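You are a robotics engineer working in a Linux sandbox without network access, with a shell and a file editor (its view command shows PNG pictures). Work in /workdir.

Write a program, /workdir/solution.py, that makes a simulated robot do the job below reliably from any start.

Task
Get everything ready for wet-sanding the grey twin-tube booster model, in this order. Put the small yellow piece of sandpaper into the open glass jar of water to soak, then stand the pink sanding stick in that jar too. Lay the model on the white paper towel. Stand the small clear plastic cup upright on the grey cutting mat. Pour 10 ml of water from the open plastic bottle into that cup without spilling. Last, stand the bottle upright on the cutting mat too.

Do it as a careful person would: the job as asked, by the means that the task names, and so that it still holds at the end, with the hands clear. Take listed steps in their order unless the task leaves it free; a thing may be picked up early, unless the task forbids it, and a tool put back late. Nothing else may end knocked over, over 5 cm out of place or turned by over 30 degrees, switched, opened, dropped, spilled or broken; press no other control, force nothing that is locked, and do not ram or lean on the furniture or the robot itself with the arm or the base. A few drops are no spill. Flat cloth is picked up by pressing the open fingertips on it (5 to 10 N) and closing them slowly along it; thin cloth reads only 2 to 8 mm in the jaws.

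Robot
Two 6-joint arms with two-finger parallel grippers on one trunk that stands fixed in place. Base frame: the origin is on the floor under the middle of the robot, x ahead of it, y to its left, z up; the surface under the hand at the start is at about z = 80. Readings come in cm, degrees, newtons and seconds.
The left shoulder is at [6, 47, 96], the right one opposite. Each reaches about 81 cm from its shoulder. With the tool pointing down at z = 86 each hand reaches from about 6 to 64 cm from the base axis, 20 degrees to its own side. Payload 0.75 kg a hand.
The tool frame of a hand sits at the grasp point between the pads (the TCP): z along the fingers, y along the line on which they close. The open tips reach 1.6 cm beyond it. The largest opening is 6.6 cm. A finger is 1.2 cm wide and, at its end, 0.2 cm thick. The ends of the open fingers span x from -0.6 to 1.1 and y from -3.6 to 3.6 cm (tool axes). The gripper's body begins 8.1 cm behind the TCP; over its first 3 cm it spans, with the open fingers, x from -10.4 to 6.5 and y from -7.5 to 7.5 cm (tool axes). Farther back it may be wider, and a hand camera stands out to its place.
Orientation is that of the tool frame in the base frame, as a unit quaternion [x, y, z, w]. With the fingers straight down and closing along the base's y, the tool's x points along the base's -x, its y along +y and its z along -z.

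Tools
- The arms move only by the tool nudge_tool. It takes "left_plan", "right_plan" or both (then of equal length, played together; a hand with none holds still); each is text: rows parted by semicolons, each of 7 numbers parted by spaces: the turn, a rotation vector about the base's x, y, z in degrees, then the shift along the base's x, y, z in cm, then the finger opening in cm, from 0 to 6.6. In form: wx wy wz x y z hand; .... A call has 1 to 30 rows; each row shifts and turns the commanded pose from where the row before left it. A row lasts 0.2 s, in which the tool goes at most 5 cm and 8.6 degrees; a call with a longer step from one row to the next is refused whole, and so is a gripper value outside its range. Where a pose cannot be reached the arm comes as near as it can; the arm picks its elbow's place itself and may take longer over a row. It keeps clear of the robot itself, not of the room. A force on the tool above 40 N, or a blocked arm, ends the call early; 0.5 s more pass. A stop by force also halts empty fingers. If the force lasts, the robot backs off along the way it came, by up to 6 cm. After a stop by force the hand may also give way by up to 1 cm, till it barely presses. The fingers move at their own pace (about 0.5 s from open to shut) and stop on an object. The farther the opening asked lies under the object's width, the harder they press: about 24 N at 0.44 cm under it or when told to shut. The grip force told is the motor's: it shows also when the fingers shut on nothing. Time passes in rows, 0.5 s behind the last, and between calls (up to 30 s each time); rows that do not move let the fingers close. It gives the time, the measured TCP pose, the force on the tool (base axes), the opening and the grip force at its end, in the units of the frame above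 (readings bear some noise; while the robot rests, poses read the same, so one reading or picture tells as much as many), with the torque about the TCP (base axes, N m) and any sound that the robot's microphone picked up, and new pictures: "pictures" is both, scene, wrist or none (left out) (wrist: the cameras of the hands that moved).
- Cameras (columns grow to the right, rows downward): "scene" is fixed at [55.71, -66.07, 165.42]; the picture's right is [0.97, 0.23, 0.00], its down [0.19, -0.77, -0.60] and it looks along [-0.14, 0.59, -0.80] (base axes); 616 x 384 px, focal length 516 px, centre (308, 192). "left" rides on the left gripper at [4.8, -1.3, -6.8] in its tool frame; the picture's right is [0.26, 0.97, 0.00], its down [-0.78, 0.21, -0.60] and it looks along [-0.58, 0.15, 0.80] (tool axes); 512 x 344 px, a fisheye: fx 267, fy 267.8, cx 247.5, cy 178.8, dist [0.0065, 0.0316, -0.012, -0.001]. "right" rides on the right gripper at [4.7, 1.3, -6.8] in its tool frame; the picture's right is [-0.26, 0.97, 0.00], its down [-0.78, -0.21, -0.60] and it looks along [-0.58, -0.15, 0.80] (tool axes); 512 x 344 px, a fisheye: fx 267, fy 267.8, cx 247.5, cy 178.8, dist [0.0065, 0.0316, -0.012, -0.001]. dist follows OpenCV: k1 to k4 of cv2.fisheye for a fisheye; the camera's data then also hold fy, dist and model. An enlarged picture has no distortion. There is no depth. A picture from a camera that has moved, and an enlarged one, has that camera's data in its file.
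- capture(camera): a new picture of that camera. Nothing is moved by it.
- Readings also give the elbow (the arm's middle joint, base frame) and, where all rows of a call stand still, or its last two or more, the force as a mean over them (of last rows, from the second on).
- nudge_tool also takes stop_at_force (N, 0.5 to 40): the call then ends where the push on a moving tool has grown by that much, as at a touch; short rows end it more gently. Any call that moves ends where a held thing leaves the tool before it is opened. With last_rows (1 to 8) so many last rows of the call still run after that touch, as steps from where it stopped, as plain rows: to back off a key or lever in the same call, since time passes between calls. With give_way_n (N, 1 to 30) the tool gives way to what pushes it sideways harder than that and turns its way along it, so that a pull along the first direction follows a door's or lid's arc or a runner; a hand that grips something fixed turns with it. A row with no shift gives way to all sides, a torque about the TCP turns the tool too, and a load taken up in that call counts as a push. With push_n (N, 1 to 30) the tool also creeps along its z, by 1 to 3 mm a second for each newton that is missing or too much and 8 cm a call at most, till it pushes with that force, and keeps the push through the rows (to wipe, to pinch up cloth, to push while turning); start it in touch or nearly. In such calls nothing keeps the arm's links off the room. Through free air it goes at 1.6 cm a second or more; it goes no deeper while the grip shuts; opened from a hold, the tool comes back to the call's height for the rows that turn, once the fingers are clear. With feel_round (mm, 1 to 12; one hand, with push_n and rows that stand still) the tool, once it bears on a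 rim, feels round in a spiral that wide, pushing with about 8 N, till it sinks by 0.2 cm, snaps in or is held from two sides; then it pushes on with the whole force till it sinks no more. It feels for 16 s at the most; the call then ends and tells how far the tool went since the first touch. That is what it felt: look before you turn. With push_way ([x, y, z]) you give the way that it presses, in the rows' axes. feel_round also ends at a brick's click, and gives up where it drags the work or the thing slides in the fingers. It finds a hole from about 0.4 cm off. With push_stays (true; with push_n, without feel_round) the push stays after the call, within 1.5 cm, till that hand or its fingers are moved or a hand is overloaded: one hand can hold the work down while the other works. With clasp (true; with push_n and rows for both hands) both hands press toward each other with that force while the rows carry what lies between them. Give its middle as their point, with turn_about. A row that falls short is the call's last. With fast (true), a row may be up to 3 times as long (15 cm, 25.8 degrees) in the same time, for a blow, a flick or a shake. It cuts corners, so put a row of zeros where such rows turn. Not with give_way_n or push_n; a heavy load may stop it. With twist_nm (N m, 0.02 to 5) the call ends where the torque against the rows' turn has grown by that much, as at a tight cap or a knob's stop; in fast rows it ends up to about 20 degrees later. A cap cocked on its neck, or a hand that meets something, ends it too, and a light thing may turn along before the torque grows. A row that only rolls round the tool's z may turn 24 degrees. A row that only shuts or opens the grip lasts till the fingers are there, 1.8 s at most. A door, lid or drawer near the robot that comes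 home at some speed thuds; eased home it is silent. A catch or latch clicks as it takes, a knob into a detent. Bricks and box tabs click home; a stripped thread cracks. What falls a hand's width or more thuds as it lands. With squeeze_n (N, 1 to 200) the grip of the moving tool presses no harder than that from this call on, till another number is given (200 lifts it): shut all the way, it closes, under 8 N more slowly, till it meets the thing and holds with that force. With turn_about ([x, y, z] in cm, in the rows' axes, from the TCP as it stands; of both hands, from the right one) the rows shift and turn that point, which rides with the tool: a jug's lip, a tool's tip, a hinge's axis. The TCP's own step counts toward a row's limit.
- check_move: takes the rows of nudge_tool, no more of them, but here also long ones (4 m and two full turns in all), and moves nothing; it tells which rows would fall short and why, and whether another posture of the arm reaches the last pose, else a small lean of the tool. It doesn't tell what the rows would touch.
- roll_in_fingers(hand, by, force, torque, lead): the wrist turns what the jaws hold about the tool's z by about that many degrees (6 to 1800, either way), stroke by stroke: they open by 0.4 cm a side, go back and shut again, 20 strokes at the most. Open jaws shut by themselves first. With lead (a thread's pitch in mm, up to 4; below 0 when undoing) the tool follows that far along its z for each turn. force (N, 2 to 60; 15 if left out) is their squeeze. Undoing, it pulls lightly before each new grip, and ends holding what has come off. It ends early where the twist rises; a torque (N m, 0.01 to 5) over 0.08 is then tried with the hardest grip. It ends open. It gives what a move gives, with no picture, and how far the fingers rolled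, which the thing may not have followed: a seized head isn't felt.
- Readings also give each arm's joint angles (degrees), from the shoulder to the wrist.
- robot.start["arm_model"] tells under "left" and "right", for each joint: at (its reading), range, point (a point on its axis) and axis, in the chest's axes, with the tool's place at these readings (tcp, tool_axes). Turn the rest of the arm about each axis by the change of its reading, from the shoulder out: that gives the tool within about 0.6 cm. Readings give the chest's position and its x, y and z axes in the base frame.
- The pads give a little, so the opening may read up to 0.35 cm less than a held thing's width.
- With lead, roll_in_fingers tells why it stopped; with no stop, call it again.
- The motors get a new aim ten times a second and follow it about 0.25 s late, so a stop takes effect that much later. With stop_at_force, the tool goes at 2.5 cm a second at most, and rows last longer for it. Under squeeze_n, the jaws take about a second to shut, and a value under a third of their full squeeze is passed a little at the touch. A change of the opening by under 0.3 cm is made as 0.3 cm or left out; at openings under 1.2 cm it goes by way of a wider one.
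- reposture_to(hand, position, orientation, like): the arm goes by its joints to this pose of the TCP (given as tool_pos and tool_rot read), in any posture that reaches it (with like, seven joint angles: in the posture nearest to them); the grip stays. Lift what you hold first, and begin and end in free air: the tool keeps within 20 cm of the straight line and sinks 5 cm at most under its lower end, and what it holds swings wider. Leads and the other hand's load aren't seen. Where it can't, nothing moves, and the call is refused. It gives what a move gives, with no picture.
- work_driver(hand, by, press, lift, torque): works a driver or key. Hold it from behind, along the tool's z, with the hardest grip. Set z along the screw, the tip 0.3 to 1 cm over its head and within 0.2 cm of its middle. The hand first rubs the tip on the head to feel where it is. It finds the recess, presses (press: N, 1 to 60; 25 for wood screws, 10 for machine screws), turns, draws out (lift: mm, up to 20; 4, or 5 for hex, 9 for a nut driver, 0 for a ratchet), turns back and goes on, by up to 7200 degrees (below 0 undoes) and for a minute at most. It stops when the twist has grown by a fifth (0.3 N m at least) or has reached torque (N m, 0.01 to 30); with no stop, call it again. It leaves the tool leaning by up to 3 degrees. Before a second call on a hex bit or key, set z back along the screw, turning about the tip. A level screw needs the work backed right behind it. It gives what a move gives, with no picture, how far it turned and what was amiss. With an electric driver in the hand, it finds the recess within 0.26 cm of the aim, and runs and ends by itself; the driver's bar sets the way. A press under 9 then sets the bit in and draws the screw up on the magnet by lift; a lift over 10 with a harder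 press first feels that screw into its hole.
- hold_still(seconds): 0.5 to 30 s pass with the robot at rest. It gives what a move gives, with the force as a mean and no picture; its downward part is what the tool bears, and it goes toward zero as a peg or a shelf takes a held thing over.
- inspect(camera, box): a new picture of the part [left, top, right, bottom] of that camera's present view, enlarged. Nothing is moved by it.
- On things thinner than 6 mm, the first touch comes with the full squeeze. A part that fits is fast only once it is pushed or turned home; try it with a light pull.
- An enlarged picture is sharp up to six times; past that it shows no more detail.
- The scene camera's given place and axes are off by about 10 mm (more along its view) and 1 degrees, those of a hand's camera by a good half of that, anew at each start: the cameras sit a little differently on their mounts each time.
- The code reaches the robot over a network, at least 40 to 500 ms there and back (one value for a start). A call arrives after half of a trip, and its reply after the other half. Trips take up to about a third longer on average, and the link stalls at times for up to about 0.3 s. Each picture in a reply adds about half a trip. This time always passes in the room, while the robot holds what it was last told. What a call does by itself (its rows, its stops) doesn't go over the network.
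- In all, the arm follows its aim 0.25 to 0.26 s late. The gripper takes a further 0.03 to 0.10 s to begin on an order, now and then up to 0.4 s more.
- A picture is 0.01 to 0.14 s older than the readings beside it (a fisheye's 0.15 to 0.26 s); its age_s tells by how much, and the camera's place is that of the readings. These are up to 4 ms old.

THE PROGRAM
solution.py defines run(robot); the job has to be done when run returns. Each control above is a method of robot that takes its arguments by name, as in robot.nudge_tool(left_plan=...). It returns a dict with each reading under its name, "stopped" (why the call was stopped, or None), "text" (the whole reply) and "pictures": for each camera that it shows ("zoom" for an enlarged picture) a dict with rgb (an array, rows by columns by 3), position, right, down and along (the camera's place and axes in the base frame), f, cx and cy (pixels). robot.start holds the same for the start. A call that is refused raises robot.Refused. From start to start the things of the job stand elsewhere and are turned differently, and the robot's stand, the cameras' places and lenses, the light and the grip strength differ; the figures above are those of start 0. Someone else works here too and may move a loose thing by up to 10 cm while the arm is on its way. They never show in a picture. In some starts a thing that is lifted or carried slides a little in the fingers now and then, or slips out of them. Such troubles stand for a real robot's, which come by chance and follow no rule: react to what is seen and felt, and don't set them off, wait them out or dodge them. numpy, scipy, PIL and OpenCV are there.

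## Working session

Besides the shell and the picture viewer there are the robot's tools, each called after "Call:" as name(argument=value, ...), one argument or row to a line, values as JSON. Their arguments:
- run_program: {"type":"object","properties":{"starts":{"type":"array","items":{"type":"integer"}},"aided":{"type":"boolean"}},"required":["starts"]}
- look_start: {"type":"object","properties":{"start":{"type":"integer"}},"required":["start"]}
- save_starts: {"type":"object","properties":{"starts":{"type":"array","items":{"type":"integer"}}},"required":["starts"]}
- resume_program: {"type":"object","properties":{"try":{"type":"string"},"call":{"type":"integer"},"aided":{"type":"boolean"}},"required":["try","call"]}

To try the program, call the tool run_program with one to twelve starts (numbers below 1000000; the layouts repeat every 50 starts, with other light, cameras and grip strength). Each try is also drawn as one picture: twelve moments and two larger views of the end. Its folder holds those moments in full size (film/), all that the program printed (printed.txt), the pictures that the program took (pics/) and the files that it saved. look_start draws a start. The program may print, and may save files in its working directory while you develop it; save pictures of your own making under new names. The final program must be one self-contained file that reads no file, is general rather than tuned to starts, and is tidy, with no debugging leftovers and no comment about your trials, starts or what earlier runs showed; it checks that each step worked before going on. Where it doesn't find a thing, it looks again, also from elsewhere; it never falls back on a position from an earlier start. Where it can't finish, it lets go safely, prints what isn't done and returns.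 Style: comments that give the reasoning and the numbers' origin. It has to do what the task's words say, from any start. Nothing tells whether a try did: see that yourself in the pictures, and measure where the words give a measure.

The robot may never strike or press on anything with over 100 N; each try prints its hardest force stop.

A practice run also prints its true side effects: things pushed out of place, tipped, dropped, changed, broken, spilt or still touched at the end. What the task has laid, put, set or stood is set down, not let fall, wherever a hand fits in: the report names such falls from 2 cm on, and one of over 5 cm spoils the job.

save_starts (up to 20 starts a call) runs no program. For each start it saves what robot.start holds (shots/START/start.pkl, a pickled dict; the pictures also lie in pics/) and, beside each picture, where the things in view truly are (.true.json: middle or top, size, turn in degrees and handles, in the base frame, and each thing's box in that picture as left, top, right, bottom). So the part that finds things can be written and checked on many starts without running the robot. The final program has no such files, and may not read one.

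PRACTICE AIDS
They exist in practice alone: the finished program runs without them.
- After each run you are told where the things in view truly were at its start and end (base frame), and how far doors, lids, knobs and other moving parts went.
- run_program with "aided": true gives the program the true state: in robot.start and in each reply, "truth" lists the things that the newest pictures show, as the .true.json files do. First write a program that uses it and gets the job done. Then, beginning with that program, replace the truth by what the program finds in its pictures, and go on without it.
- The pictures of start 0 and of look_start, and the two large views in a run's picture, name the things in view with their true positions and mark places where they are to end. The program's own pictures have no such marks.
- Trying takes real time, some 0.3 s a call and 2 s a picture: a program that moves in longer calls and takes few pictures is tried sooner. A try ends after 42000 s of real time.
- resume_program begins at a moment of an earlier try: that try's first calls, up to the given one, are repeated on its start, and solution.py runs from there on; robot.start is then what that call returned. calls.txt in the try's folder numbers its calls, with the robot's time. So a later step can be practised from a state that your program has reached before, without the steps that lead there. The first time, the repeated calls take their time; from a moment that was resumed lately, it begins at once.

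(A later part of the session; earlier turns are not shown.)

```bash
cd /workdir && wc src/*.py && cat src/a_head.py src/b_mat.py
```

```text
  212   901  7389 src/a_head.py
  122   773  5744 src/b_mat.py
  234  1445 11894 src/c_arm.py
  125   726  5881 src/d_sight.py
  183  1315  9645 src/e_things.py
  216  1443 12335 src/f_bench.py
  210  1613 11888 src/g_plan.py
 1302  8216 64776 total
"""Get the bench ready for wet-sanding the booster model.

Units are cm, degrees and seconds, in the robot's base frame.
"""
import itertools
from dataclasses import dataclass, field, replace

import cv2
import numpy as np
from scipy.ndimage import gaussian_filter1d, map_coordinates
from scipy.optimize import least_squares
from scipy.spatial import cKDTree
from scipy.spatial.transform import Rotation


class Trouble(Exception):
    """A step did not work out; the message says what was seen or felt."""


# ---------------------------------------------------------------- geometry

X, Y, UP = np.eye(3)
DOWNWARD = np.diag([-1.0, 1.0, -1.0])  # tool axes with the fingers straight down
TABLE = 80.0                           # given height of the bench
MAT_TOP = TABLE + 0.2


def turn(vector):
    """Rotation matrix (or stack of them) from a rotation vector in degrees."""
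    return Rotation.from_rotvec(np.asarray(vector, float), degrees=True).as_matrix()


def turn_vector(matrix):
    return Rotation.from_matrix(matrix).as_rotvec(degrees=True)


def spin(axis, angle):
    """Rotation about coordinate axis 0, 1 or 2; the angle may be an array."""
    a = np.radians(angle)
    i, j = (axis + 1) % 3, (axis + 2) % 3
    matrix = np.zeros(np.shape(a) + (3, 3))
    matrix[..., axis, axis] = 1
    matrix[..., i, i] = matrix[..., j, j] = np.cos(a)
    matrix[..., j, i] = np.sin(a)
    matrix[..., i, j] = -np.sin(a)
    return matrix


def heading(angle):
    """Level unit vector with that azimuth."""
    return spin(2, angle)[..., 0]


def azimuth(vector):
    return np.degrees(np.arctan2(vector[..., 1], vector[..., 0]))


def wrap(angle, period=360):
    return (angle + period / 2) % period - period / 2


def norm(vector):
    return np.linalg.norm(vector, axis=-1)


def unit(vector):
    return vector / (norm(vector)[..., None] + 1e-12)


def at_height(point, z):
    return np.array([point[0], point[1], z], float)


def leaning(toward, lean, roll=0.0):
    """Tool axes with the fingers leaning from the vertical toward an azimuth."""
    return spin(2, toward) @ spin(1, -np.asarray(lean, float)) @ DOWNWARD @ spin(2, roll)


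def circle(radius, z, count=48):
    return heading(np.arange(count) * 360 / count) * radius + UP * z


def combinations(*choices):
    """One array per choice, together running through all their combinations."""
    return np.array(list(itertools.product(*choices)), float).T


@dataclass
class Pose:
    """A frame, or a stack of frames: origin p and axes R (as columns)."""
    p: np.ndarray
    R: np.ndarray

    def __matmul__(self, other):
        return Pose(self.p + (self.R @ other.p[..., None])[..., 0], self.R @ other.R)

    def __getitem__(self, index):
        return Pose(self.p[index], self.R[index])

    def inverse(self):
        back = np.swapaxes(self.R, -1, -2)
        return Pose(-(back @ self.p[..., None])[..., 0], back)

    def place(self, points):
        """Points given in this frame, in the base frame."""
        return points @ np.swapaxes(self.R, -1, -2) + self.p[..., None, :]

    def shifted(self, shift):
        return Pose(self.p + shift, self.R)

    def backed(self, distance):
        """Drawn back along the fingers."""
        return Pose(self.p - self.R[..., 2] * distance, self.R)

    def toward(self, goal, step=1.0, angle_step=3.0):
        """Poses along the straight line to the goal, both ends included."""
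        angle = turn_vector(goal.R @ self.R.T)
        count = int(max(norm(goal.p - self.p) / step, norm(angle) / angle_step)) + 2
        share = np.linspace(0, 1, count)[:, None]
        return Pose(self.p + share * (goal.p - self.p), turn(share * angle) @ self.R)


def small_pose(six):
    """Pose from a rotation vector and a shift."""
    return Pose(np.array(six[3:6], float), turn(six[:3]))


def flat_pose(x, y, z, yaw=0.0):
    x, y, z, yaw = np.broadcast_arrays(x, y, z, yaw)
    return Pose(np.stack([x, y, z], -1).astype(float), spin(2, yaw))


# ---------------------------------------------------------------- pictures

@dataclass
class View:
    """A picture with its lens and the camera's pose (x right, y down, z along)."""
    rgb: np.ndarray
    pose: Pose
    focal: np.ndarray
    centre: np.ndarray
    fisheye: np.ndarray = None

    @classmethod
    def of(cls, picture):
        axes = np.stack([picture[k] for k in ("right", "down", "along")], 1)
        pose = Pose(np.array(picture["position"], float), Rotation.from_matrix(axes).as_matrix())
        focal = np.array([picture["f"], picture.get("fy", picture["f"])])
        return cls(picture["rgb"].astype(np.float32), pose, focal,
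                   np.array([picture["cx"], picture["cy"]]),
                   picture["dist"] if picture.get("model") == "fisheye" else None)

    @property
    def grey(self):
        return cv2.cvtColor(self.rgb, cv2.COLOR_RGB2GRAY)

    def pixel(self, points):
        return self.project((points - self.pose.p) @ self.pose.R)

    def project(self, local):
        across, depth = local[..., :2], local[..., 2:]
        if self.fisheye is None:
            return across / np.maximum(depth, 1e-3) * self.focal + self.centre
        radius = norm(across)[..., None] + 1e-9
        angle = np.minimum(np.arctan2(radius, depth), 1.6)
        bent = angle * np.polyval([*self.fisheye[::-1], 1], angle ** 2)
        return across / radius * bent * self.focal + self.centre

    def inside(self, pixels, border=3):
        size = np.array(self.rgb.shape[1::-1])
        return ((pixels >= border) & (pixels < size - 1 - border)).all(-1)

    def sample(self, image, points):
        """The image at a 2-d array of 3-d points; 0 outside the picture."""
        pixels = np.clip(self.pixel(points), -9, 9999).astype(np.float32)
        return cv2.remap(image, pixels[..., 0], pixels[..., 1], cv2.INTER_LINEAR)


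def plane_grid(half_x, half_y, cell):
    """Points of a level grid round the origin, indexed [x, y]."""
    xs, ys = (np.arange(-round(h / cell), round(h / cell) + 1) * cell for h in (half_x, half_y))
    return np.stack(np.meshgrid(xs, ys, [0.0], indexing="ij"), -1)[:, :, 0]


def blur(image, sigma):
    return cv2.GaussianBlur(image, (0, 0), sigma)


def peak(values):
    """Fractional index and height of each row's largest inner value."""
    j = values[:, 1:-1].argmax(1) + 1
    before, top, after = (values[np.arange(len(j)), j + k] for k in (-1, 0, 1))
    return j + np.clip((before - after) / np.minimum(2 * (before - 2 * top + after), -1e-6), -0.5, 0.5), top


def crossings(view, points, normals, tangents):
    """For points on outlines: pixel, direction across the outline there, pixels per cm that way."""
    pixels = view.pixel(points)
    along = unit(view.pixel(points + 0.02 * tangents) - pixels)
    across = along[:, ::-1] * [1, -1]
    scale = ((view.pixel(points + 0.02 * normals) - pixels) * across).sum(1) / 0.02
    return pixels, across * np.where(scale < 0, -1, 1)[:, None], np.abs(scale)


def profiles(image, pixels, across, offsets, width=1.5):
    """The image across each outline point at these pixel offsets, averaged a little along it."""
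    spots = pixels[:, None] + offsets[..., None] * across[:, None]
    along = (across[:, ::-1] * [1, -1])[:, None]
    return sum(map_coordinates(image, np.moveaxis(spots + k * along, -1, 0)[::-1], order=1, mode="nearest")
               for k in (-width, 0, width)) / 3


# ---------------------------------------------------------------- the mat as a ruler

INCH = 2.54
MAT_HALF = np.array([16.55, 24.2])  # the "18 x 12" mat with its margins, measured
FINGER_GREY = 45                    # the robot is darker than this, the mat is lighter


def mat_marks():
    """Points on the mat's print, their normals (toward the lighter side) and which are thin lines.

    The print is an inch grid with concentric squares of 2, 4, 6 and 8 inches in the middle.
    """
    marks = []
    for normal in (X, -X, Y, -Y):
        along = np.cross(UP, normal)
        for half, sign in ((1, 1), (2, -1), (3, 1), (4, -1)):
            marks += [((normal * half + along * t) * INCH, normal * sign, 0)
                      for t in np.arange(0.25 - half, half, 0.5)]
        reach, length = abs(normal[:2] @ MAT_HALF), abs(along[:2] @ MAT_HALF) - 1.6
        marks += [(normal * reach + along * t, normal, 0) for t in np.arange(-length, length, 1.5)]
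    for normal, along, lines, length in ((X, Y, 5, 8), (Y, X, 8, 5)):
        marks += [((normal * i + along * t) * INCH, normal, 1) for i in range(-lines, lines + 1)
                  for t in np.arange(0.25 - length, length, 0.5) if max(abs(i), abs(t)) > 4.1]
    points, normals, thin = map(np.array, zip(*marks))
    return points, normals, thin.astype(bool)


MAT_POINTS, MAT_NORMALS, MAT_THIN = mat_marks()


def mat_is_light(points):
    """Where the squares' print, or the bench round the mat, is light."""
    ring = np.abs(points[..., :2]).max(-1) / INCH
    return ((ring < 4) & (ring % 2 > 1)) | (np.abs(points[..., :2]) > MAT_HALF).any(-1)


def match_mat(view, guess, reach, yaws):
    """The mat's rough pose in this view, by matching its light and dark areas."""
    cell = 0.5
    pattern = mat_is_light(plane_grid(18, 26, cell)).astype(np.float32)
    pattern -= blur(pattern, 6)
    grid, grey, found = plane_grid(18 + reach, 26 + reach, cell), view.grey, []
    for yaw in yaws:
        frame = guess @ flat_pose(0, 0, 0, yaw)
        top = view.sample(grey, grid @ frame.R.T + frame.p)
        seen = (top > FINGER_GREY + 10).astype(np.float32)
        top = (top - blur(top * seen, 6) / (blur(seen, 6) + 1e-3)) * seen
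        score = cv2.matchTemplate(top, pattern, cv2.TM_CCORR)
        i, j = np.unravel_index(score.argmax(), score.shape)
        found.append((score.max(), frame @ flat_pose(i * cell - reach, j * cell - reach, 0)))
    return max(found, key=lambda item: item[0])[1]


@dataclass
class MatSight:
    """Marks of the mat found in one picture."""
    view: View          # posed in the mat's frame
    points: np.ndarray
    pixels: np.ndarray
    across: np.ndarray
    share: float        # of the marks with an edge nearby, how many fit

    def misfit(self, camera):
        """Pixel distances from the marks, were the camera at this pose in the mat's frame."""
        return ((replace(self.view, pose=camera).pixel(self.points) - self.pixels) * self.across).sum(1)

    @property
    def good(self):
        return len(self.points) > 130 and self.share > 0.8


def sight_mat(view, mat, reaches=(1.5, 1.2, 1.0, 0.6, 0.4, 0.25, 0.2)):
    """Fit the camera's pose to the print, searching less and less far (cm) round each mark."""
    view, grey = replace(view, pose=mat.inverse() @ view.pose), view.grey
    for reach in reaches:
        pixels, across, scale = crossings(view, MAT_POINTS, MAT_NORMALS, np.cross(MAT_NORMALS, UP))
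        # The grid lines repeat each inch, so they only count once the search is shorter than half that.
        used = view.inside(pixels) & (~MAT_THIN | ((reach < 1.1) & (scale > 3)))
        span = np.maximum(reach * scale[used], 2.5)[:, None]
        offsets = np.linspace(-1, 1, 41) * span
        far_in, near_in, on, near_out, far_out = (
            profiles(grey, pixels[used], across[used], offsets + k) for k in (-2.2, -1.2, 0, 1.2, 2.2))
        line = (2 * on - far_in - far_out) * (np.abs(far_in - far_out) < 25)
        step = (near_out - near_in) * (np.minimum(near_in, far_in) > FINGER_GREY - 10)
        index, height = peak(np.where(MAT_THIN[used, None], line, step))
        found = pixels[used] + across[used] * (index[:, None] / 20 - 1) * span
        clear = height > 12
        sight = MatSight(view, MAT_POINTS[used][clear], found[clear], across[used][clear], 0.0)
        if clear.sum() < 30:
            return sight
        fit = least_squares(lambda x: sight.misfit(view.pose @ small_pose(x)), np.zeros(6), loss="cauchy",
                            f_scale=max(0.4, 0.15 * np.median(span)), max_nfev=15)
        view = replace(view, pose=view.pose @ small_pose(fit.x))
    fits = np.abs(fit.fun) < 0.7
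    return MatSight(view, sight.points[fits], sight.pixels[fits], sight.across[fits], fits.mean())


def seek_mat(view, mat):
    """As sight_mat, for a camera whose pose may be off by several centimetres and degrees."""
    level = unit(np.cross(mat.p - view.pose.p, UP))
    for nod in (0, -3, 3, -6, 6):
        nodded = replace(view, pose=Pose(view.pose.p, turn(nod * level) @ view.pose.R))
        sight = sight_mat(nodded, match_mat(nodded, mat, 10, range(-9, 10, 3)))
        if sight.good:
            break
    return sight


def find_mat(views):
    """The mat's pose, from whichever picture shows it best."""
    found = []
    for view in views:
        # Searched: any turn, within 30 cm of the middle of the arms' reach ahead.
        rough = match_mat(view, flat_pose(55, 0, MAT_TOP), 30, np.arange(-90, 90, 5))
        sight = sight_mat(view, rough)
        if sight.good:
            found.append((len(sight.points), rough))
    if not found:
        raise Trouble("the cutting mat is not to be seen")
    return max(found, key=lambda item: item[0])[1]
```

```bash
cd /workdir && cat src/c_arm.py
```

```text
# ---------------------------------------------------------------- one arm

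JOINTS = [0, 1, 3, 4, 5, 6]  # the third of the seven read joints is fixed
WIDE_OPEN = 6.6
TIP = 1.6  # the fingertips' reach beyond the TCP
# A finger's cross-sections, measured on pictures of the hand: tool z, the inner and the outer face
# from the pad's plane, least and greatest x.
FINGER = np.array([[-6, 0.5, 2.8, -3.2, 3.0], [-4, 0.5, 2.5, -2.2, 2.4], [-2, 0.1, 1.7, -1.4, 1.7],
                   [0, 0.0, 0.9, -0.5, 1.2], [TIP, 0.0, 0.2, 0.0, 0.8]])
# The boxes behind the fingers, likewise: the rail, the block on its side, the camera, the wrist.
HAND_BOXES = [[(-3.3, 3), (-7.5, 7.5), (-10.8, -7)], [(-11.2, -4), (-2.4, 2.4), (-13.7, -9.5)],
              [(4, 6.5), (-2.6, 2.6), (-9.3, -7)], [(-2.6, 2.6), (-2.6, 2.6), (-22, -11)]]
FOREARM_RADIUS = 3.5


def box_points(ranges, spacing=2.0):
    return combinations(*(np.linspace(a, b, int((b - a) / spacing) + 2) for a, b in ranges)).T


def finger_points(opening):
    heights = np.linspace(-6, TIP, 9)
    sections = np.array([np.interp(heights, FINGER[:, 0], column) for column in FINGER.T]).T
    return np.array([(x, side * (opening / 2 + y), z) for z, inner, outer, low, high in sections
                     for side in (-1, 1) for y in (inner, outer) for x in (low, (low + high) / 2, high)])


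HAND_POINTS = np.vstack([box_points(box) for box in HAND_BOXES])


class Arm:
    """Kinematics, calibration and motion of one arm.

    Joint angles here are the true ones (reading plus calibrated offset), with the left arm's mirrored
    signs undone: waist, shoulder, elbow, forearm roll, wrist bend, tool roll.
    """

    def __init__(self, robot, side):
        self.robot, self.side = robot, side
        model = robot.start["arm_model"][side]
        self.outward = 1 if side == "left" else -1
        self.signs = np.array([-self.outward, 1, 1, -self.outward, 1, -self.outward])
        shoulder, elbow, wrist = np.array(model["point"])[[1, 3, 5]]
        self.shoulder = shoulder + np.round(robot.start["chest position"], 1)
        self.lengths = norm(np.diff([shoulder, elbow, wrist, model["tcp"]], axis=0))
        self.crook = np.degrees(np.arccos(unit(elbow - shoulder)[2])) - model["at"][1]
        self.limits = np.array(model["range"])[JOINTS]
        self.offsets = np.zeros(6)  # true joint angles less their readings
        self.mount = np.zeros(6)    # the hand camera's true pose in its given one
        self.extra_lead = np.zeros((2, 6))  # learnt on the way, see leads()
        self.opening = WIDE_OPEN
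        self.held = None            # the thing in the fingers, posed in the tool frame
        self.note(robot.start)
        self.aim = self.q - self.offsets
        self.lens = View.of(robot.start["pictures"][side])
        self.camera = self.read_pose.inverse() @ self.lens.pose  # in the tool frame

    # -- kinematics

    def links(self, q):
        """Elbow, wrist and tool pose for joint angles (or a stack of them)."""
        waist = spin(2, q[..., 0])
        upper, fore = waist @ spin(1, q[..., 1] + self.crook), waist @ spin(1, q[..., 1] + q[..., 2])
        axes = fore @ spin(2, q[..., 3]) @ spin(1, q[..., 4]) @ spin(2, q[..., 5])
        elbow = self.shoulder + self.lengths[0] * upper[..., 2]
        wrist = elbow + self.lengths[1] * fore[..., 2]
        return elbow, wrist, Pose(wrist + self.lengths[2] * axes[..., 2], axes)

    def tool(self, q):
        return self.links(q)[2]

    def solve(self, pose):
        """Joint angles for a tool pose (or a stack), elbow up and wrist bend positive; NaN out of reach."""
        upper, fore, hand = self.lengths
        wrist = pose.p - hand * pose.R[..., 2] - self.shoulder
        cosine = (norm(wrist) ** 2 - upper ** 2 - fore ** 2) / (2 * upper * fore)
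        bend = np.arccos(np.where(np.abs(cosine) <= 1, cosine, np.nan))
        rise = (np.arctan2(norm(wrist[..., :2]), wrist[..., 2])
                - np.arctan2(fore * np.sin(bend), upper + fore * np.cos(bend)))
        waist, pitch, shoulder = azimuth(wrist), np.degrees(rise + bend), np.degrees(rise) - self.crook
        rest = np.swapaxes(spin(2, waist) @ spin(1, pitch), -1, -2) @ pose.R
        return np.stack([waist, shoulder, pitch - shoulder, azimuth(rest[..., 2]),
                         np.degrees(np.arccos(np.clip(rest[..., 2, 2], -1, 1))),
                         np.degrees(np.arctan2(rest[..., 2, 1], -rest[..., 2, 0]))], -1)

    def ease(self, q):
        """Degrees to the nearest joint limit, stretched elbow or straight wrist; below 0 is no use.

        Near the last two, small tool moves need big joint moves and friction reads as a large force.
        """
        room = np.minimum(q - self.limits[:, 0], self.limits[:, 1] - q).min(-1) - 12
        return np.nan_to_num(np.minimum(room, np.minimum(q[..., 2] - self.crook - 26, q[..., 4] - 11)), nan=-99)

    def body(self, q):
        """Points on the hand behind the fingers and on the forearm's underside and flanks."""
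        elbow, wrist, tool = self.links(q)
        spine = elbow[..., None, :] + np.linspace(0.2, 1, 9)[:, None] * (wrist - elbow)[..., None, :]
        aside = unit(np.cross(wrist - elbow, UP))[..., None, :]
        return np.concatenate([tool.place(HAND_POINTS)]
                              + [spine + FOREARM_RADIUS * way for way in (aside, -aside, -UP)], -2)

    def outline(self, q):
        """Points on hand, fingers, forearm and load, for one posture or a stack."""
        tool = self.tool(q)
        parts = [self.body(q), tool.place(finger_points(WIDE_OPEN))]
        return np.concatenate(parts + ([tool.place(self.held.points)] if self.held else []), -2)

    # -- readings

    def note(self, reply):
        self.read_q = np.array(reply[self.side + "_joint angles"])[JOINTS] * self.signs
        self.read_pose = Pose(np.array(reply[self.side + "_tool_pos"]),
                              Rotation.from_quat(reply[self.side + "_tool_rot"]).as_matrix())
        self.width = reply[self.side + "_gripper_width"]
        self.time = reply["time"]

    def correction(self, read_q, offsets):
        """The rigid move from where the hand is read to where it truly is."""
        return self.tool(read_q + offsets) @ self.tool(read_q).inverse()

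    @property
    def pose(self):
        return self.correction(self.read_q, self.offsets) @ self.read_pose

    @property
    def q(self):
        """True joint angles. They are read to 0.1 degrees only; the finer tool position trims them."""
        trim = np.linalg.lstsq(self.jacobian(self.read_q)[:3], self.read_pose.p - self.tool(self.read_q).p,
                               rcond=None)[0]
        return self.read_q + self.offsets + trim

    def jacobian(self, q):
        """Tool shift (cm) and turn (degrees) for one degree of each joint."""
        here, there = self.tool(q), self.tool(q + 0.01 * np.eye(6))
        return np.hstack([there.p - here.p, turn_vector(there.R @ here.R.T)]).T / 0.01

    def true_view(self, view, read_q=None):
        """A picture of the hand camera, posed as the calibration says."""
        correction = self.correction(self.read_q if read_q is None else read_q, self.offsets)
        return replace(view, pose=correction @ view.pose @ small_pose(self.mount))

    # -- motion

    def send(self, aims, **options):
        """Play these joint aims, one a row, as the tool steps that nudge_tool takes."""
        poses = self.tool(np.vstack([self.aim, aims]))
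        rows = []
        for k in range(len(aims)):
            step = np.r_[turn_vector(poses.R[k + 1] @ poses.R[k].T), poses.p[k + 1] - poses.p[k]]
            parts = int(max(norm(step[:3]) / 8.4, norm(step[3:]) / 4.9)) + 1  # a row's limits
            rows += [" ".join(f"{v:.4f}" for v in (*step / parts, self.opening))] * parts
        calls = -(-len(rows) // 30)
        for chunk in np.array_split(rows, calls):
            reply = self.robot.nudge_tool(**{self.side + "_plan": "; ".join(chunk)}, **options)
            self.note(reply)
            if reply["stopped"]:
                self.aim = self.q - self.offsets
                raise Trouble(f"the {self.side} arm was stopped: {reply['stopped']}")
        self.aim = aims[-1]
        return reply

    def leads(self, q):
        """How far the aim must lead each joint to move it down (first row) or up its scale.

        Measured over many moves. Friction grows with the load, so lifting the shoulder takes a lead in
        proportion to the hand's reach, while in lowering it friction and weight cancel.
        """
        _, wrist, tool = self.links(q)
        reach = norm(((wrist + tool.p) / 2 - self.shoulder)[:2])
        return self.extra_lead + [[-0.2, -0.053 * reach, -1.05, -0.25, -0.3, -0.25],
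                                  [0.2, 0.0, 0.25, 0.25, 0.25, 0.25]]

    def follow(self, path, pace=1.0, free=True, **options):
        """Move along a path of joint angles, leading each joint by its dead band.

        At pace 1 a row goes 3 cm or 6 degrees. In free air the miss at the end corrects the leads.
        """
        start, each = self.q, np.arange(6)
        path = np.vstack([start, path[1:]])
        shifts = norm(np.diff(self.tool(path).p, axis=0))
        clock = np.r_[0, np.cumsum(np.maximum(shifts / 3, np.abs(np.diff(path, axis=0)).max(1) / 6) + 1e-6)]
        # Set off and arrive gently, so that water does not slop and nothing overshoots.
        share = np.linspace(0, 1, int(1.4 * clock[-1] / pace) + 2)
        share -= 0.1 * np.sin(2 * np.pi * share)
        wanted = np.stack([np.interp(share * clock[-1], clock, joint) for joint in path.T], 1)
        lead, stuck, aims = self.aim - (start - self.offsets), start, []
        moved, rising = np.zeros(6, bool), np.zeros(6, int)
        for q in wanted[1:]:
            moves = np.abs(q - stuck) > 0.05
            moved, rising = moved | moves, np.where(moves, q > stuck, rising)
            stuck = np.where(moves, q, stuck)
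            aims.append(q - self.offsets + np.where(moved, self.leads(q)[rising, each], lead))
        reply = self.send(np.array(aims), **options)
        if free:
            self.extra_lead[rising, each] += 0.5 * np.clip(wanted[-1] - self.q, -1.5, 1.5) * moved
        return reply

    def line(self, goal, pace=1.0, **options):
        """Move the tool straight to a pose."""
        path = self.solve(self.pose.toward(goal))
        if np.isnan(path).any() or np.abs(np.diff(path, axis=0)).max() > 25:
            raise Trouble(f"the {self.side} arm cannot go straight on from here")
        return self.follow(path, pace, **options)

    def settle(self, goal, within=0.1, tries=6):
        """Trim the tool onto a pose that it is already near; the miss that remains is returned."""
        for _ in range(tries):
            if norm(goal.p - self.pose.p) < within and norm(turn_vector(goal.R @ self.pose.R.T)) < 12 * within:
                break
            self.line(goal)
        return norm(goal.p - self.pose.p)

    def grip(self, opening, rows=3, **options):
        self.opening = opening
        self.send(np.tile(self.aim, (rows, 1)), **options)
        return self.width

    def reposture(self, q):
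        """Go to a posture by the joints. That also makes the commanded pose known exactly."""
        aim = q - self.offsets
        goal = self.tool(aim)
        like = np.zeros(7)
        like[JOINTS] = aim * self.signs
        self.note(self.robot.reposture_to(hand=self.side, position=goal.p.tolist(), like=like.tolist(),
                                          orientation=Rotation.from_matrix(goal.R).as_quat().tolist()))
        self.aim = aim

    def rest(self, **options):
        """Let the arm come to rest, as a picture lags the readings."""
        return self.send(self.aim[None], **options)

    def picture(self):
        return View.of(self.rest(pictures="wrist")["pictures"][self.side])
```

```bash
cd /workdir && cat src/d_sight.py src/e_things.py
```

```text
# ---------------------------------------------------------------- outlines in pictures

# Mixes of log red, green and blue. Their change across an edge depends neither on the light's colour nor
# on its strength.
LIGHT = np.array([1, 1, 1]) / 3
TINT = np.array([-1, 0.5, 0.5])  # water is blue-green, most of all at its edge
YELLOW = np.array([1, 0, -1])
PINK = np.array([1, -2, 1])


def channel(view, colour, sigma):
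    return blur(np.log(view.rgb + 8) @ colour.astype(np.float32), max(sigma, 0.6))


def soften(change):
    return change / np.sqrt(1 + change * change)


@dataclass
class Edge:
    """Points on an outline, their outward normals, and the colour change that counts as clear there.

    A "step" has more of the colour inside than outside, a "line" of some width more than on both sides,
    and "any" is a step of either sign. With a thickness, the face toward the camera is meant.
    """
    points: np.ndarray
    normals: np.ndarray
    colour: np.ndarray
    style: str = "step"
    weight: float = 1.0
    width: float = 0.0
    thickness: float = 0.0

    def agreement(self, view, poses, gap):
        """From -1 to 1 for each pose: how well the picture shows this edge, sampled that far (cm) to either side."""
        local = view.pose.inverse() @ poses
        sight = local[len(poses.p) // 2].inverse().p - self.points
        points = self.points + np.outer(np.sign(sight[:, 2]), UP) * self.thickness / 2
        across, along = self.normals, np.cross(self.normals, UP)
        if self.style == "line":  # a thin ring looks as wide from the side as from above
            across = unit(np.cross(along, sight))
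        across, along = (gap + self.width / 2) * across, 2 * gap * along
        stencil = {"step": (-across, across), "line": (-across, across, 0 * across),
                   "any": (-across, across, along - across, along + across)}[self.style]
        image = channel(view, self.colour, 0.6 * gap * view.focal[0] / np.median(norm(local.place(points[:1]))))
        answers = []
        for some in np.array_split(np.arange(len(poses.p)), 1 + len(poses.p) // 4000):
            pixels = np.clip(view.project(local[some].place(np.vstack(points + np.array(stencil)))), -9, 9999)
            values = np.split(cv2.remap(image, pixels.astype(np.float32), None, cv2.INTER_LINEAR, borderValue=np.nan),
                              len(stencil), 1)
            if self.style == "step":
                answer = soften(values[0] - values[1])
            elif self.style == "line":
                answer = (soften(values[2] - values[0]) + soften(values[2] - values[1])) / 2
            else:  # a true edge changes across and not along; texture does both
                inner, outer, next_inner, next_outer = values
                answer = soften(np.abs(inner - outer + next_inner - next_outer) / 2
                                - np.abs(inner + outer - next_inner - next_outer) / 2)
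            answers.append(np.nan_to_num(answer).mean(1))
        return np.concatenate(answers)


def ring_edge(radius, z, *args, **options):
    return Edge(circle(radius, z, 32), circle(1.0, 0.0, 32), *args, **options)


def side_edges(x, y, z, count, *args, **options):
    """The two edges at y and -y, each reaching from -x to x."""
    along, side = combinations(np.linspace(-x, x, count), (-1, 1))
    return Edge(np.c_[along, side * y, np.full(len(side), z)], np.outer(side, Y), *args, **options)


def end_edges(*args, **options):
    edge = side_edges(*args, **options)
    return replace(edge, points=edge.points[:, [1, 0, 2]], normals=edge.normals[:, [1, 0, 2]])


def box_outline(length, width, z, colour, **options):
    return [side_edges(0.45 * length, width / 2, z, 10, colour, **options),
            end_edges(0.3 * width, length / 2, z, 4, colour, weight=0.6, **options)]


def water_outline(radius, z):
    return [ring_edge(radius, z, TINT / 0.03), ring_edge(radius, z, -LIGHT / 0.08, weight=0.6)]


def outline_scores(views, outline, poses, gap):
    """How well each view (rows) shows the outline at each pose (columns): about 0 by chance, 1 at best."""
    scores, middles = np.zeros((len(views), len(poses.p))), poses.place(outline[0].points.mean(0)[None])[:, 0]
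    for row, view in zip(scores, views):
        shown = view.inside(view.pixel(middles), -40)
        if shown.any():
            row[shown] = sum(edge.weight * edge.agreement(view, poses[shown], gap) for edge in outline)
    return scores / sum(edge.weight for edge in outline)


def evidence(scores):
    """The views' scores taken together, so that one clear view counts for more than several vague ones."""
    return np.sqrt((np.maximum(scores, 0) ** 2).sum(0))


def fit_outline(views, outline, place, tried, steps, gaps, peaks=1):
    """The numbers for which place(*numbers) fits the outline best, and each view's score there.

    From the best few of the tried numbers it climbs on ever finer grids. The steps are the changes of each
    number that move the outline by about a centimetre.
    """
    tried, steps, found = np.atleast_2d(np.array(tried, float)), np.array(steps, float), []
    pattern = combinations(*[(-2, -1, 0, 1, 2) if step else (0,) for step in steps]).T
    worth = evidence(outline_scores(views, outline, place(*tried.T), gaps[0]))
    for _ in range(peaks):
        best = tried[worth.argmax()]
        worth[(np.abs(tried - best) <= 2 * steps).all(1)] = -1
        for gap in gaps:
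            for _ in range(3):
                near = best + pattern * steps * 0.6 * gap
                scores = outline_scores(views, outline, place(*near.T), gap)
                k = (evidence(scores) - 1e-4 * norm(pattern)).argmax()
                best = near[k]
                if np.abs(pattern[k]).max() < 2:
                    break
        found.append((best, scores[:, k]))
    return max(found, key=lambda item: evidence(item[1]))


# ---------------------------------------------------------------- the things

@dataclass
class Thing:
    """A box, or a round thing with that profile (heights, radii). Its frame is at the middle of its foot."""
    name: str
    size: tuple
    profile: tuple = None
    outline: list = None
    sure: float = 0.45  # the evidence for its outline from which on it counts as seen
    pose: Pose = None

    def at(self, pose):
        return replace(self, pose=pose)

    @property
    def height(self):
        return self.size[2]

    @property
    def middle(self):
        return self.pose.p + self.pose.R[:, 2] * self.height / 2

    @property
    def turning(self):
        """The turn that moves its outline by about a centimetre; 0 if it is round."""
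        return 0 if self.profile else np.degrees(2.4 / self.size[0])

    def distance(self, points):
        half = np.array(self.size) / 2
        local = np.abs((points - self.middle) @ self.pose.R)
        beyond = (np.stack([norm(local[..., :2]), local[..., 2]], -1) - half[1:]) if self.profile else local - half
        return norm(np.maximum(beyond, 0)) + np.minimum(beyond.max(-1), 0)

    @property
    def points(self):
        """Points all over it, in the frame that its pose is given in."""
        length, width, height = self.size
        if self.profile:
            heights = np.linspace(0, height, int(height / 2) + 2)
            local = np.vstack([np.zeros(3)] + [circle(np.interp(z, *self.profile), z, 10) for z in heights])
        else:
            local = box_points([(-length / 2, length / 2), (-width / 2, width / 2), (0, height)])
        return self.pose.place(local)

    def strayed(self, other):
        """How far its farthest point lies from where the other sighting has it."""
        return norm(self.points - other.points).max()


# All sizes were measured on the things themselves. The colour changes that count as clear are about a third
# of those that they show against the bench.
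JAR_MOUTH = 2.5     # inner radius
JAR_FLOOR = 0.45    # thickness
JAR_WATER = 3.9
TUBE_RADIUS = 1.5
TUBE_OFFSET = 2.22  # from the model's middle line to either tube's axis
TUBE_HEIGHT = 1.6   # of the axes; one end rests on its wider skirt
RING = np.array([0, 0, 15.2])  # middle of the blue ring that the cap left on the bottle's neck
RING_DIAMETER = 3.34
LIP = np.array([1.3, 0, 16.3])  # where water leaves a bottle that is tilted toward its x
LABEL_TOP = 9.8
CUP_INSIDE = ((0, 3.8), (1.44, 2.15))  # heights and inner radii
BOTTLE_INSIDE = ((0, 10.5, 14.5, 16.3), (3.0, 3.0, 1.27, 1.27))

PAPER = Thing("sandpaper", (4.8, 3.3, 0.5), None, box_outline(4.8, 3.3, 0.15, YELLOW / 0.35), 0.55)
FOLDED_PAPER = Thing(PAPER.name, (4.8, 1.2, 1.5), None, box_outline(4.8, 1.9, 0.4, YELLOW / 0.35), 0.4)
STICK = Thing("sanding stick", (14.0, 1.9, 0.8), None, box_outline(14.0, 1.9, 0.4, PINK / 0.1, thickness=0.8), 0.5)
TOWEL = Thing("paper towel", (28.0, 15.5, 0.3), None, box_outline(28.0, 15.5, 0.1, LIGHT / 0.025), 0.45)
# Seen somewhat from the side, as it always is, a tube looks a little wider than it is. The gap is in shadow.
MODEL = Thing("model", (22.2, 7.5, 3.3), None, [
    side_edges(9.5, TUBE_OFFSET + 1.04 * TUBE_RADIUS, TUBE_HEIGHT, 10, LIGHT / 0.12, "any"),
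    side_edges(9.5, TUBE_OFFSET - 1.04 * TUBE_RADIUS, TUBE_HEIGHT, 10, -LIGHT / 0.25, weight=1.5),
    end_edges(TUBE_OFFSET, 11.3, TUBE_HEIGHT, 2, LIGHT / 0.2, "any", 0.3)], 0.48)
JAR = Thing("jar", (6.0, 6.0, 7.4), ((0, 6.1, 6.6, 7.4), (3.0, 3.0, 2.75, 2.75)),
            water_outline(2.8, JAR_WATER) + [ring_edge(2.62, 7.35, TINT / 0.015, "line", 0.6, 0.3)], 0.5)
# The cup has some water in it already, and its wall shows as a dark line inside the rim.
CUP = Thing("cup", (4.6, 4.6, 3.8), ((0, 3.8), (1.6, 2.3)),
            water_outline(1.68, 1.3) + [ring_edge(2.1, 3.77, -LIGHT / 0.12, "line", 1.2, 0.15)], 0.45)
BOTTLE = Thing("bottle", (6.2, 6.2, 16.3), ((0, 10.5, 14.5, 16.3), (3.1, 3.1, 1.4, 1.4)),
               [ring_edge(1.5, RING[2], -YELLOW / 0.25, "line", width=0.4)], 0.5)
ARM_BASE = Thing("arm base", (20.0, 20.0, 20.0), ((0, 20), (10, 10)))
STAND = Thing("robot's stand", (60.0, 120.0, 3.4), pose=flat_pose(-10.7, 0, TABLE))  # it is higher than the bench


def search(views, kind, area, floor, others=()):
    """The thing where these views show it best in an area (x and y ranges), and each view's score there.

    floor(x, y) is the height that it stands at. It cannot stand inside one of the others.
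    """
    gap = 0.7 if kind.size[0] > 20 else 0.5
    yaws = np.arange(0, 180, 2 * gap * kind.turning) if kind.turning else [0]
    tried = combinations(*(np.arange(low, high, 2 * gap if kind.turning else gap) for low, high in area), yaws).T
    for other in others:
        tried = tried[other.distance(np.c_[tried[:, :2], np.full(len(tried), other.middle[2])]) > 0]

    def place(x, y, yaw):
        return flat_pose(x, y, floor(x, y), yaw)

    best, scores = fit_outline(views, kind.outline, place, tried, (1, 1, kind.turning), (gap, 0.25, 0.12), 3)
    return kind.at(place(*best)), scores


def paper_in_water(view, jar):
    """The points in the jar's water at which the picture shows sandpaper, and the share of all its yellow
    that lies there.
    """
    yellow, light = channel(view, YELLOW, 1.5), channel(view, LIGHT, 1.5)
    mask = (yellow > np.median(yellow) + 0.4) & (light < np.median(light) + 0.1) & (light > np.log(FINGER_GREY))
    water = np.zeros(mask.shape, np.uint8)
    column = view.pixel(jar.pose.place(np.vstack([circle(3.0, 0), circle(3.0, JAR_WATER + 0.5)])))
    cv2.fillConvexPoly(water, cv2.convexHull(column.round().astype(np.int32)), 1)
    grid = jar.pose.p + 1.5 * UP + plane_grid(2.8, 2.8, 0.2)
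    spots = grid[(view.sample(mask.astype(np.float32), grid) > 0.5) & (jar.distance(grid) < -0.2)]
    return spots, (mask & (water > 0)).sum() / max(mask.sum(), 1)


def ring_centre(view, guess):
    """Where the bottle's blue ring is, or None. However it is turned, its longest extent tells its distance."""
    blue = channel(view, -YELLOW, 0.8)
    count, labels, stats, middles = cv2.connectedComponentsWithStats((blue > np.median(blue) + 0.6).astype(np.uint8))
    scale = view.focal[0] / norm(guess - view.pose.p)
    near = [k for k in range(1, count) if norm(middles[k] - view.pixel(guess)) < 4 * scale]
    if not near:
        return None
    pixels = np.argwhere(labels == max(near, key=lambda k: stats[k, cv2.CC_STAT_AREA]))[:, ::-1]
    rays = unit(np.c_[(pixels - view.centre) / view.focal, np.ones(len(pixels))])
    axes = np.linalg.eigh(np.cov(rays.T))[1]
    low, high = (rays @ axes).min(0), (rays @ axes).max(0)
    centre = view.pose.p + view.pose.R @ unit(axes @ (low + high)) * RING_DIAMETER / (high[2] - low[2])
    return centre if view.inside(pixels, 2).all() and norm(centre - guess) < 4 else None


# ---------------------------------------------------------------- water levels

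def tint_steps(view, inside, outside, sigma):
    """From -1 to 1: how much more like water the picture is at the first points than at the second."""
    tint = channel(view, TINT / 0.03, sigma * view.focal[0] / norm(inside.mean((0, 1)) - view.pose.p))
    shown = view.inside(view.pixel(inside)) & view.inside(view.pixel(outside))
    return soften(view.sample(tint, inside) - view.sample(tint, outside)) * shown


def cup_content(view, cup):
    """Millilitres in the cup, from the far half of the water's edge, and how clearly that shows."""
    levels = np.arange(0.6, 3.5, 0.02)
    outward = heading(azimuth(cup.pose.p - view.pose.p) + np.arange(-70, 71, 4))
    edge = cup.pose.p + np.interp(levels, *CUP_INSIDE)[:, None, None] * outward + levels[:, None, None] * UP
    score = tint_steps(view, edge - 0.09 * outward, edge + 0.09 * outward, 0.05).mean(1)
    level = levels[score.argmax()]
    bottom, top = np.interp([0, level], *CUP_INSIDE)
    return np.pi * level * (bottom ** 2 + bottom * top + top ** 2) / 3, score.max()


def bottle_interior():
    cells = combinations(*[np.arange(-2.9, 3, 0.2)] * 2, np.arange(0.3, BOTTLE.height, 0.2)).T
    return cells[norm(cells[:, :2]) < np.interp(cells[:, 2], *BOTTLE_INSIDE)] - LIP


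BOTTLE_CELLS = bottle_interior()
BRIM_TILTS = np.arange(30, 101)
BRIM_CELLS = np.array([(BOTTLE_CELLS @ spin(1, tilt)[2] < 0).sum() for tilt in BRIM_TILTS])


def tilt_to_brim(view, bottle):
    """Degrees that a tilted bottle lacks before its water reaches the lip, from the waterline in its
    shoulder, and how clearly that line shows.
    """
    tilt, toward = np.degrees(np.arccos(bottle.R[2, 2])), azimuth(bottle.R[:, 2])
    pose, up = Pose(bottle.p, spin(2, toward) @ spin(1, tilt)), spin(1, tilt)[2]
    # For each depth of the surface under the lip: where it meets the wall, at each angle round the bottle.
    depths, around = np.arange(0.1, 7, 0.04), heading(np.arange(-72, 73, 6))
    along = np.arange(LABEL_TOP + 0.3, RING[2] - 0.8, 0.02)
    wall = around[:, None] * np.interp(along, *BOTTLE_INSIDE)[:, None] + along[:, None] * UP
    index = np.array([np.searchsorted((line - LIP) @ up, -depths) for line in wall]).T
    crossed = (index > 0) & (index < len(along))
    edge = pose.place(wall[np.arange(len(around)), np.minimum(index, len(along) - 1)])
    outward = unit(np.cross(np.gradient(edge, axis=1), UP))
    outward *= np.sign(outward[:, len(around) // 2] @ pose.R[:, 2])[:, None, None]
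    score = (tint_steps(view, edge - 0.2 * outward, edge + 0.2 * outward, 0.1) * crossed).sum(1) / (crossed.sum(1) + 5)
    cells = (BOTTLE_CELLS @ up < -depths[score.argmax()]).sum()
    return np.interp(-cells, -BRIM_CELLS, BRIM_TILTS) - tilt, score.max()
```

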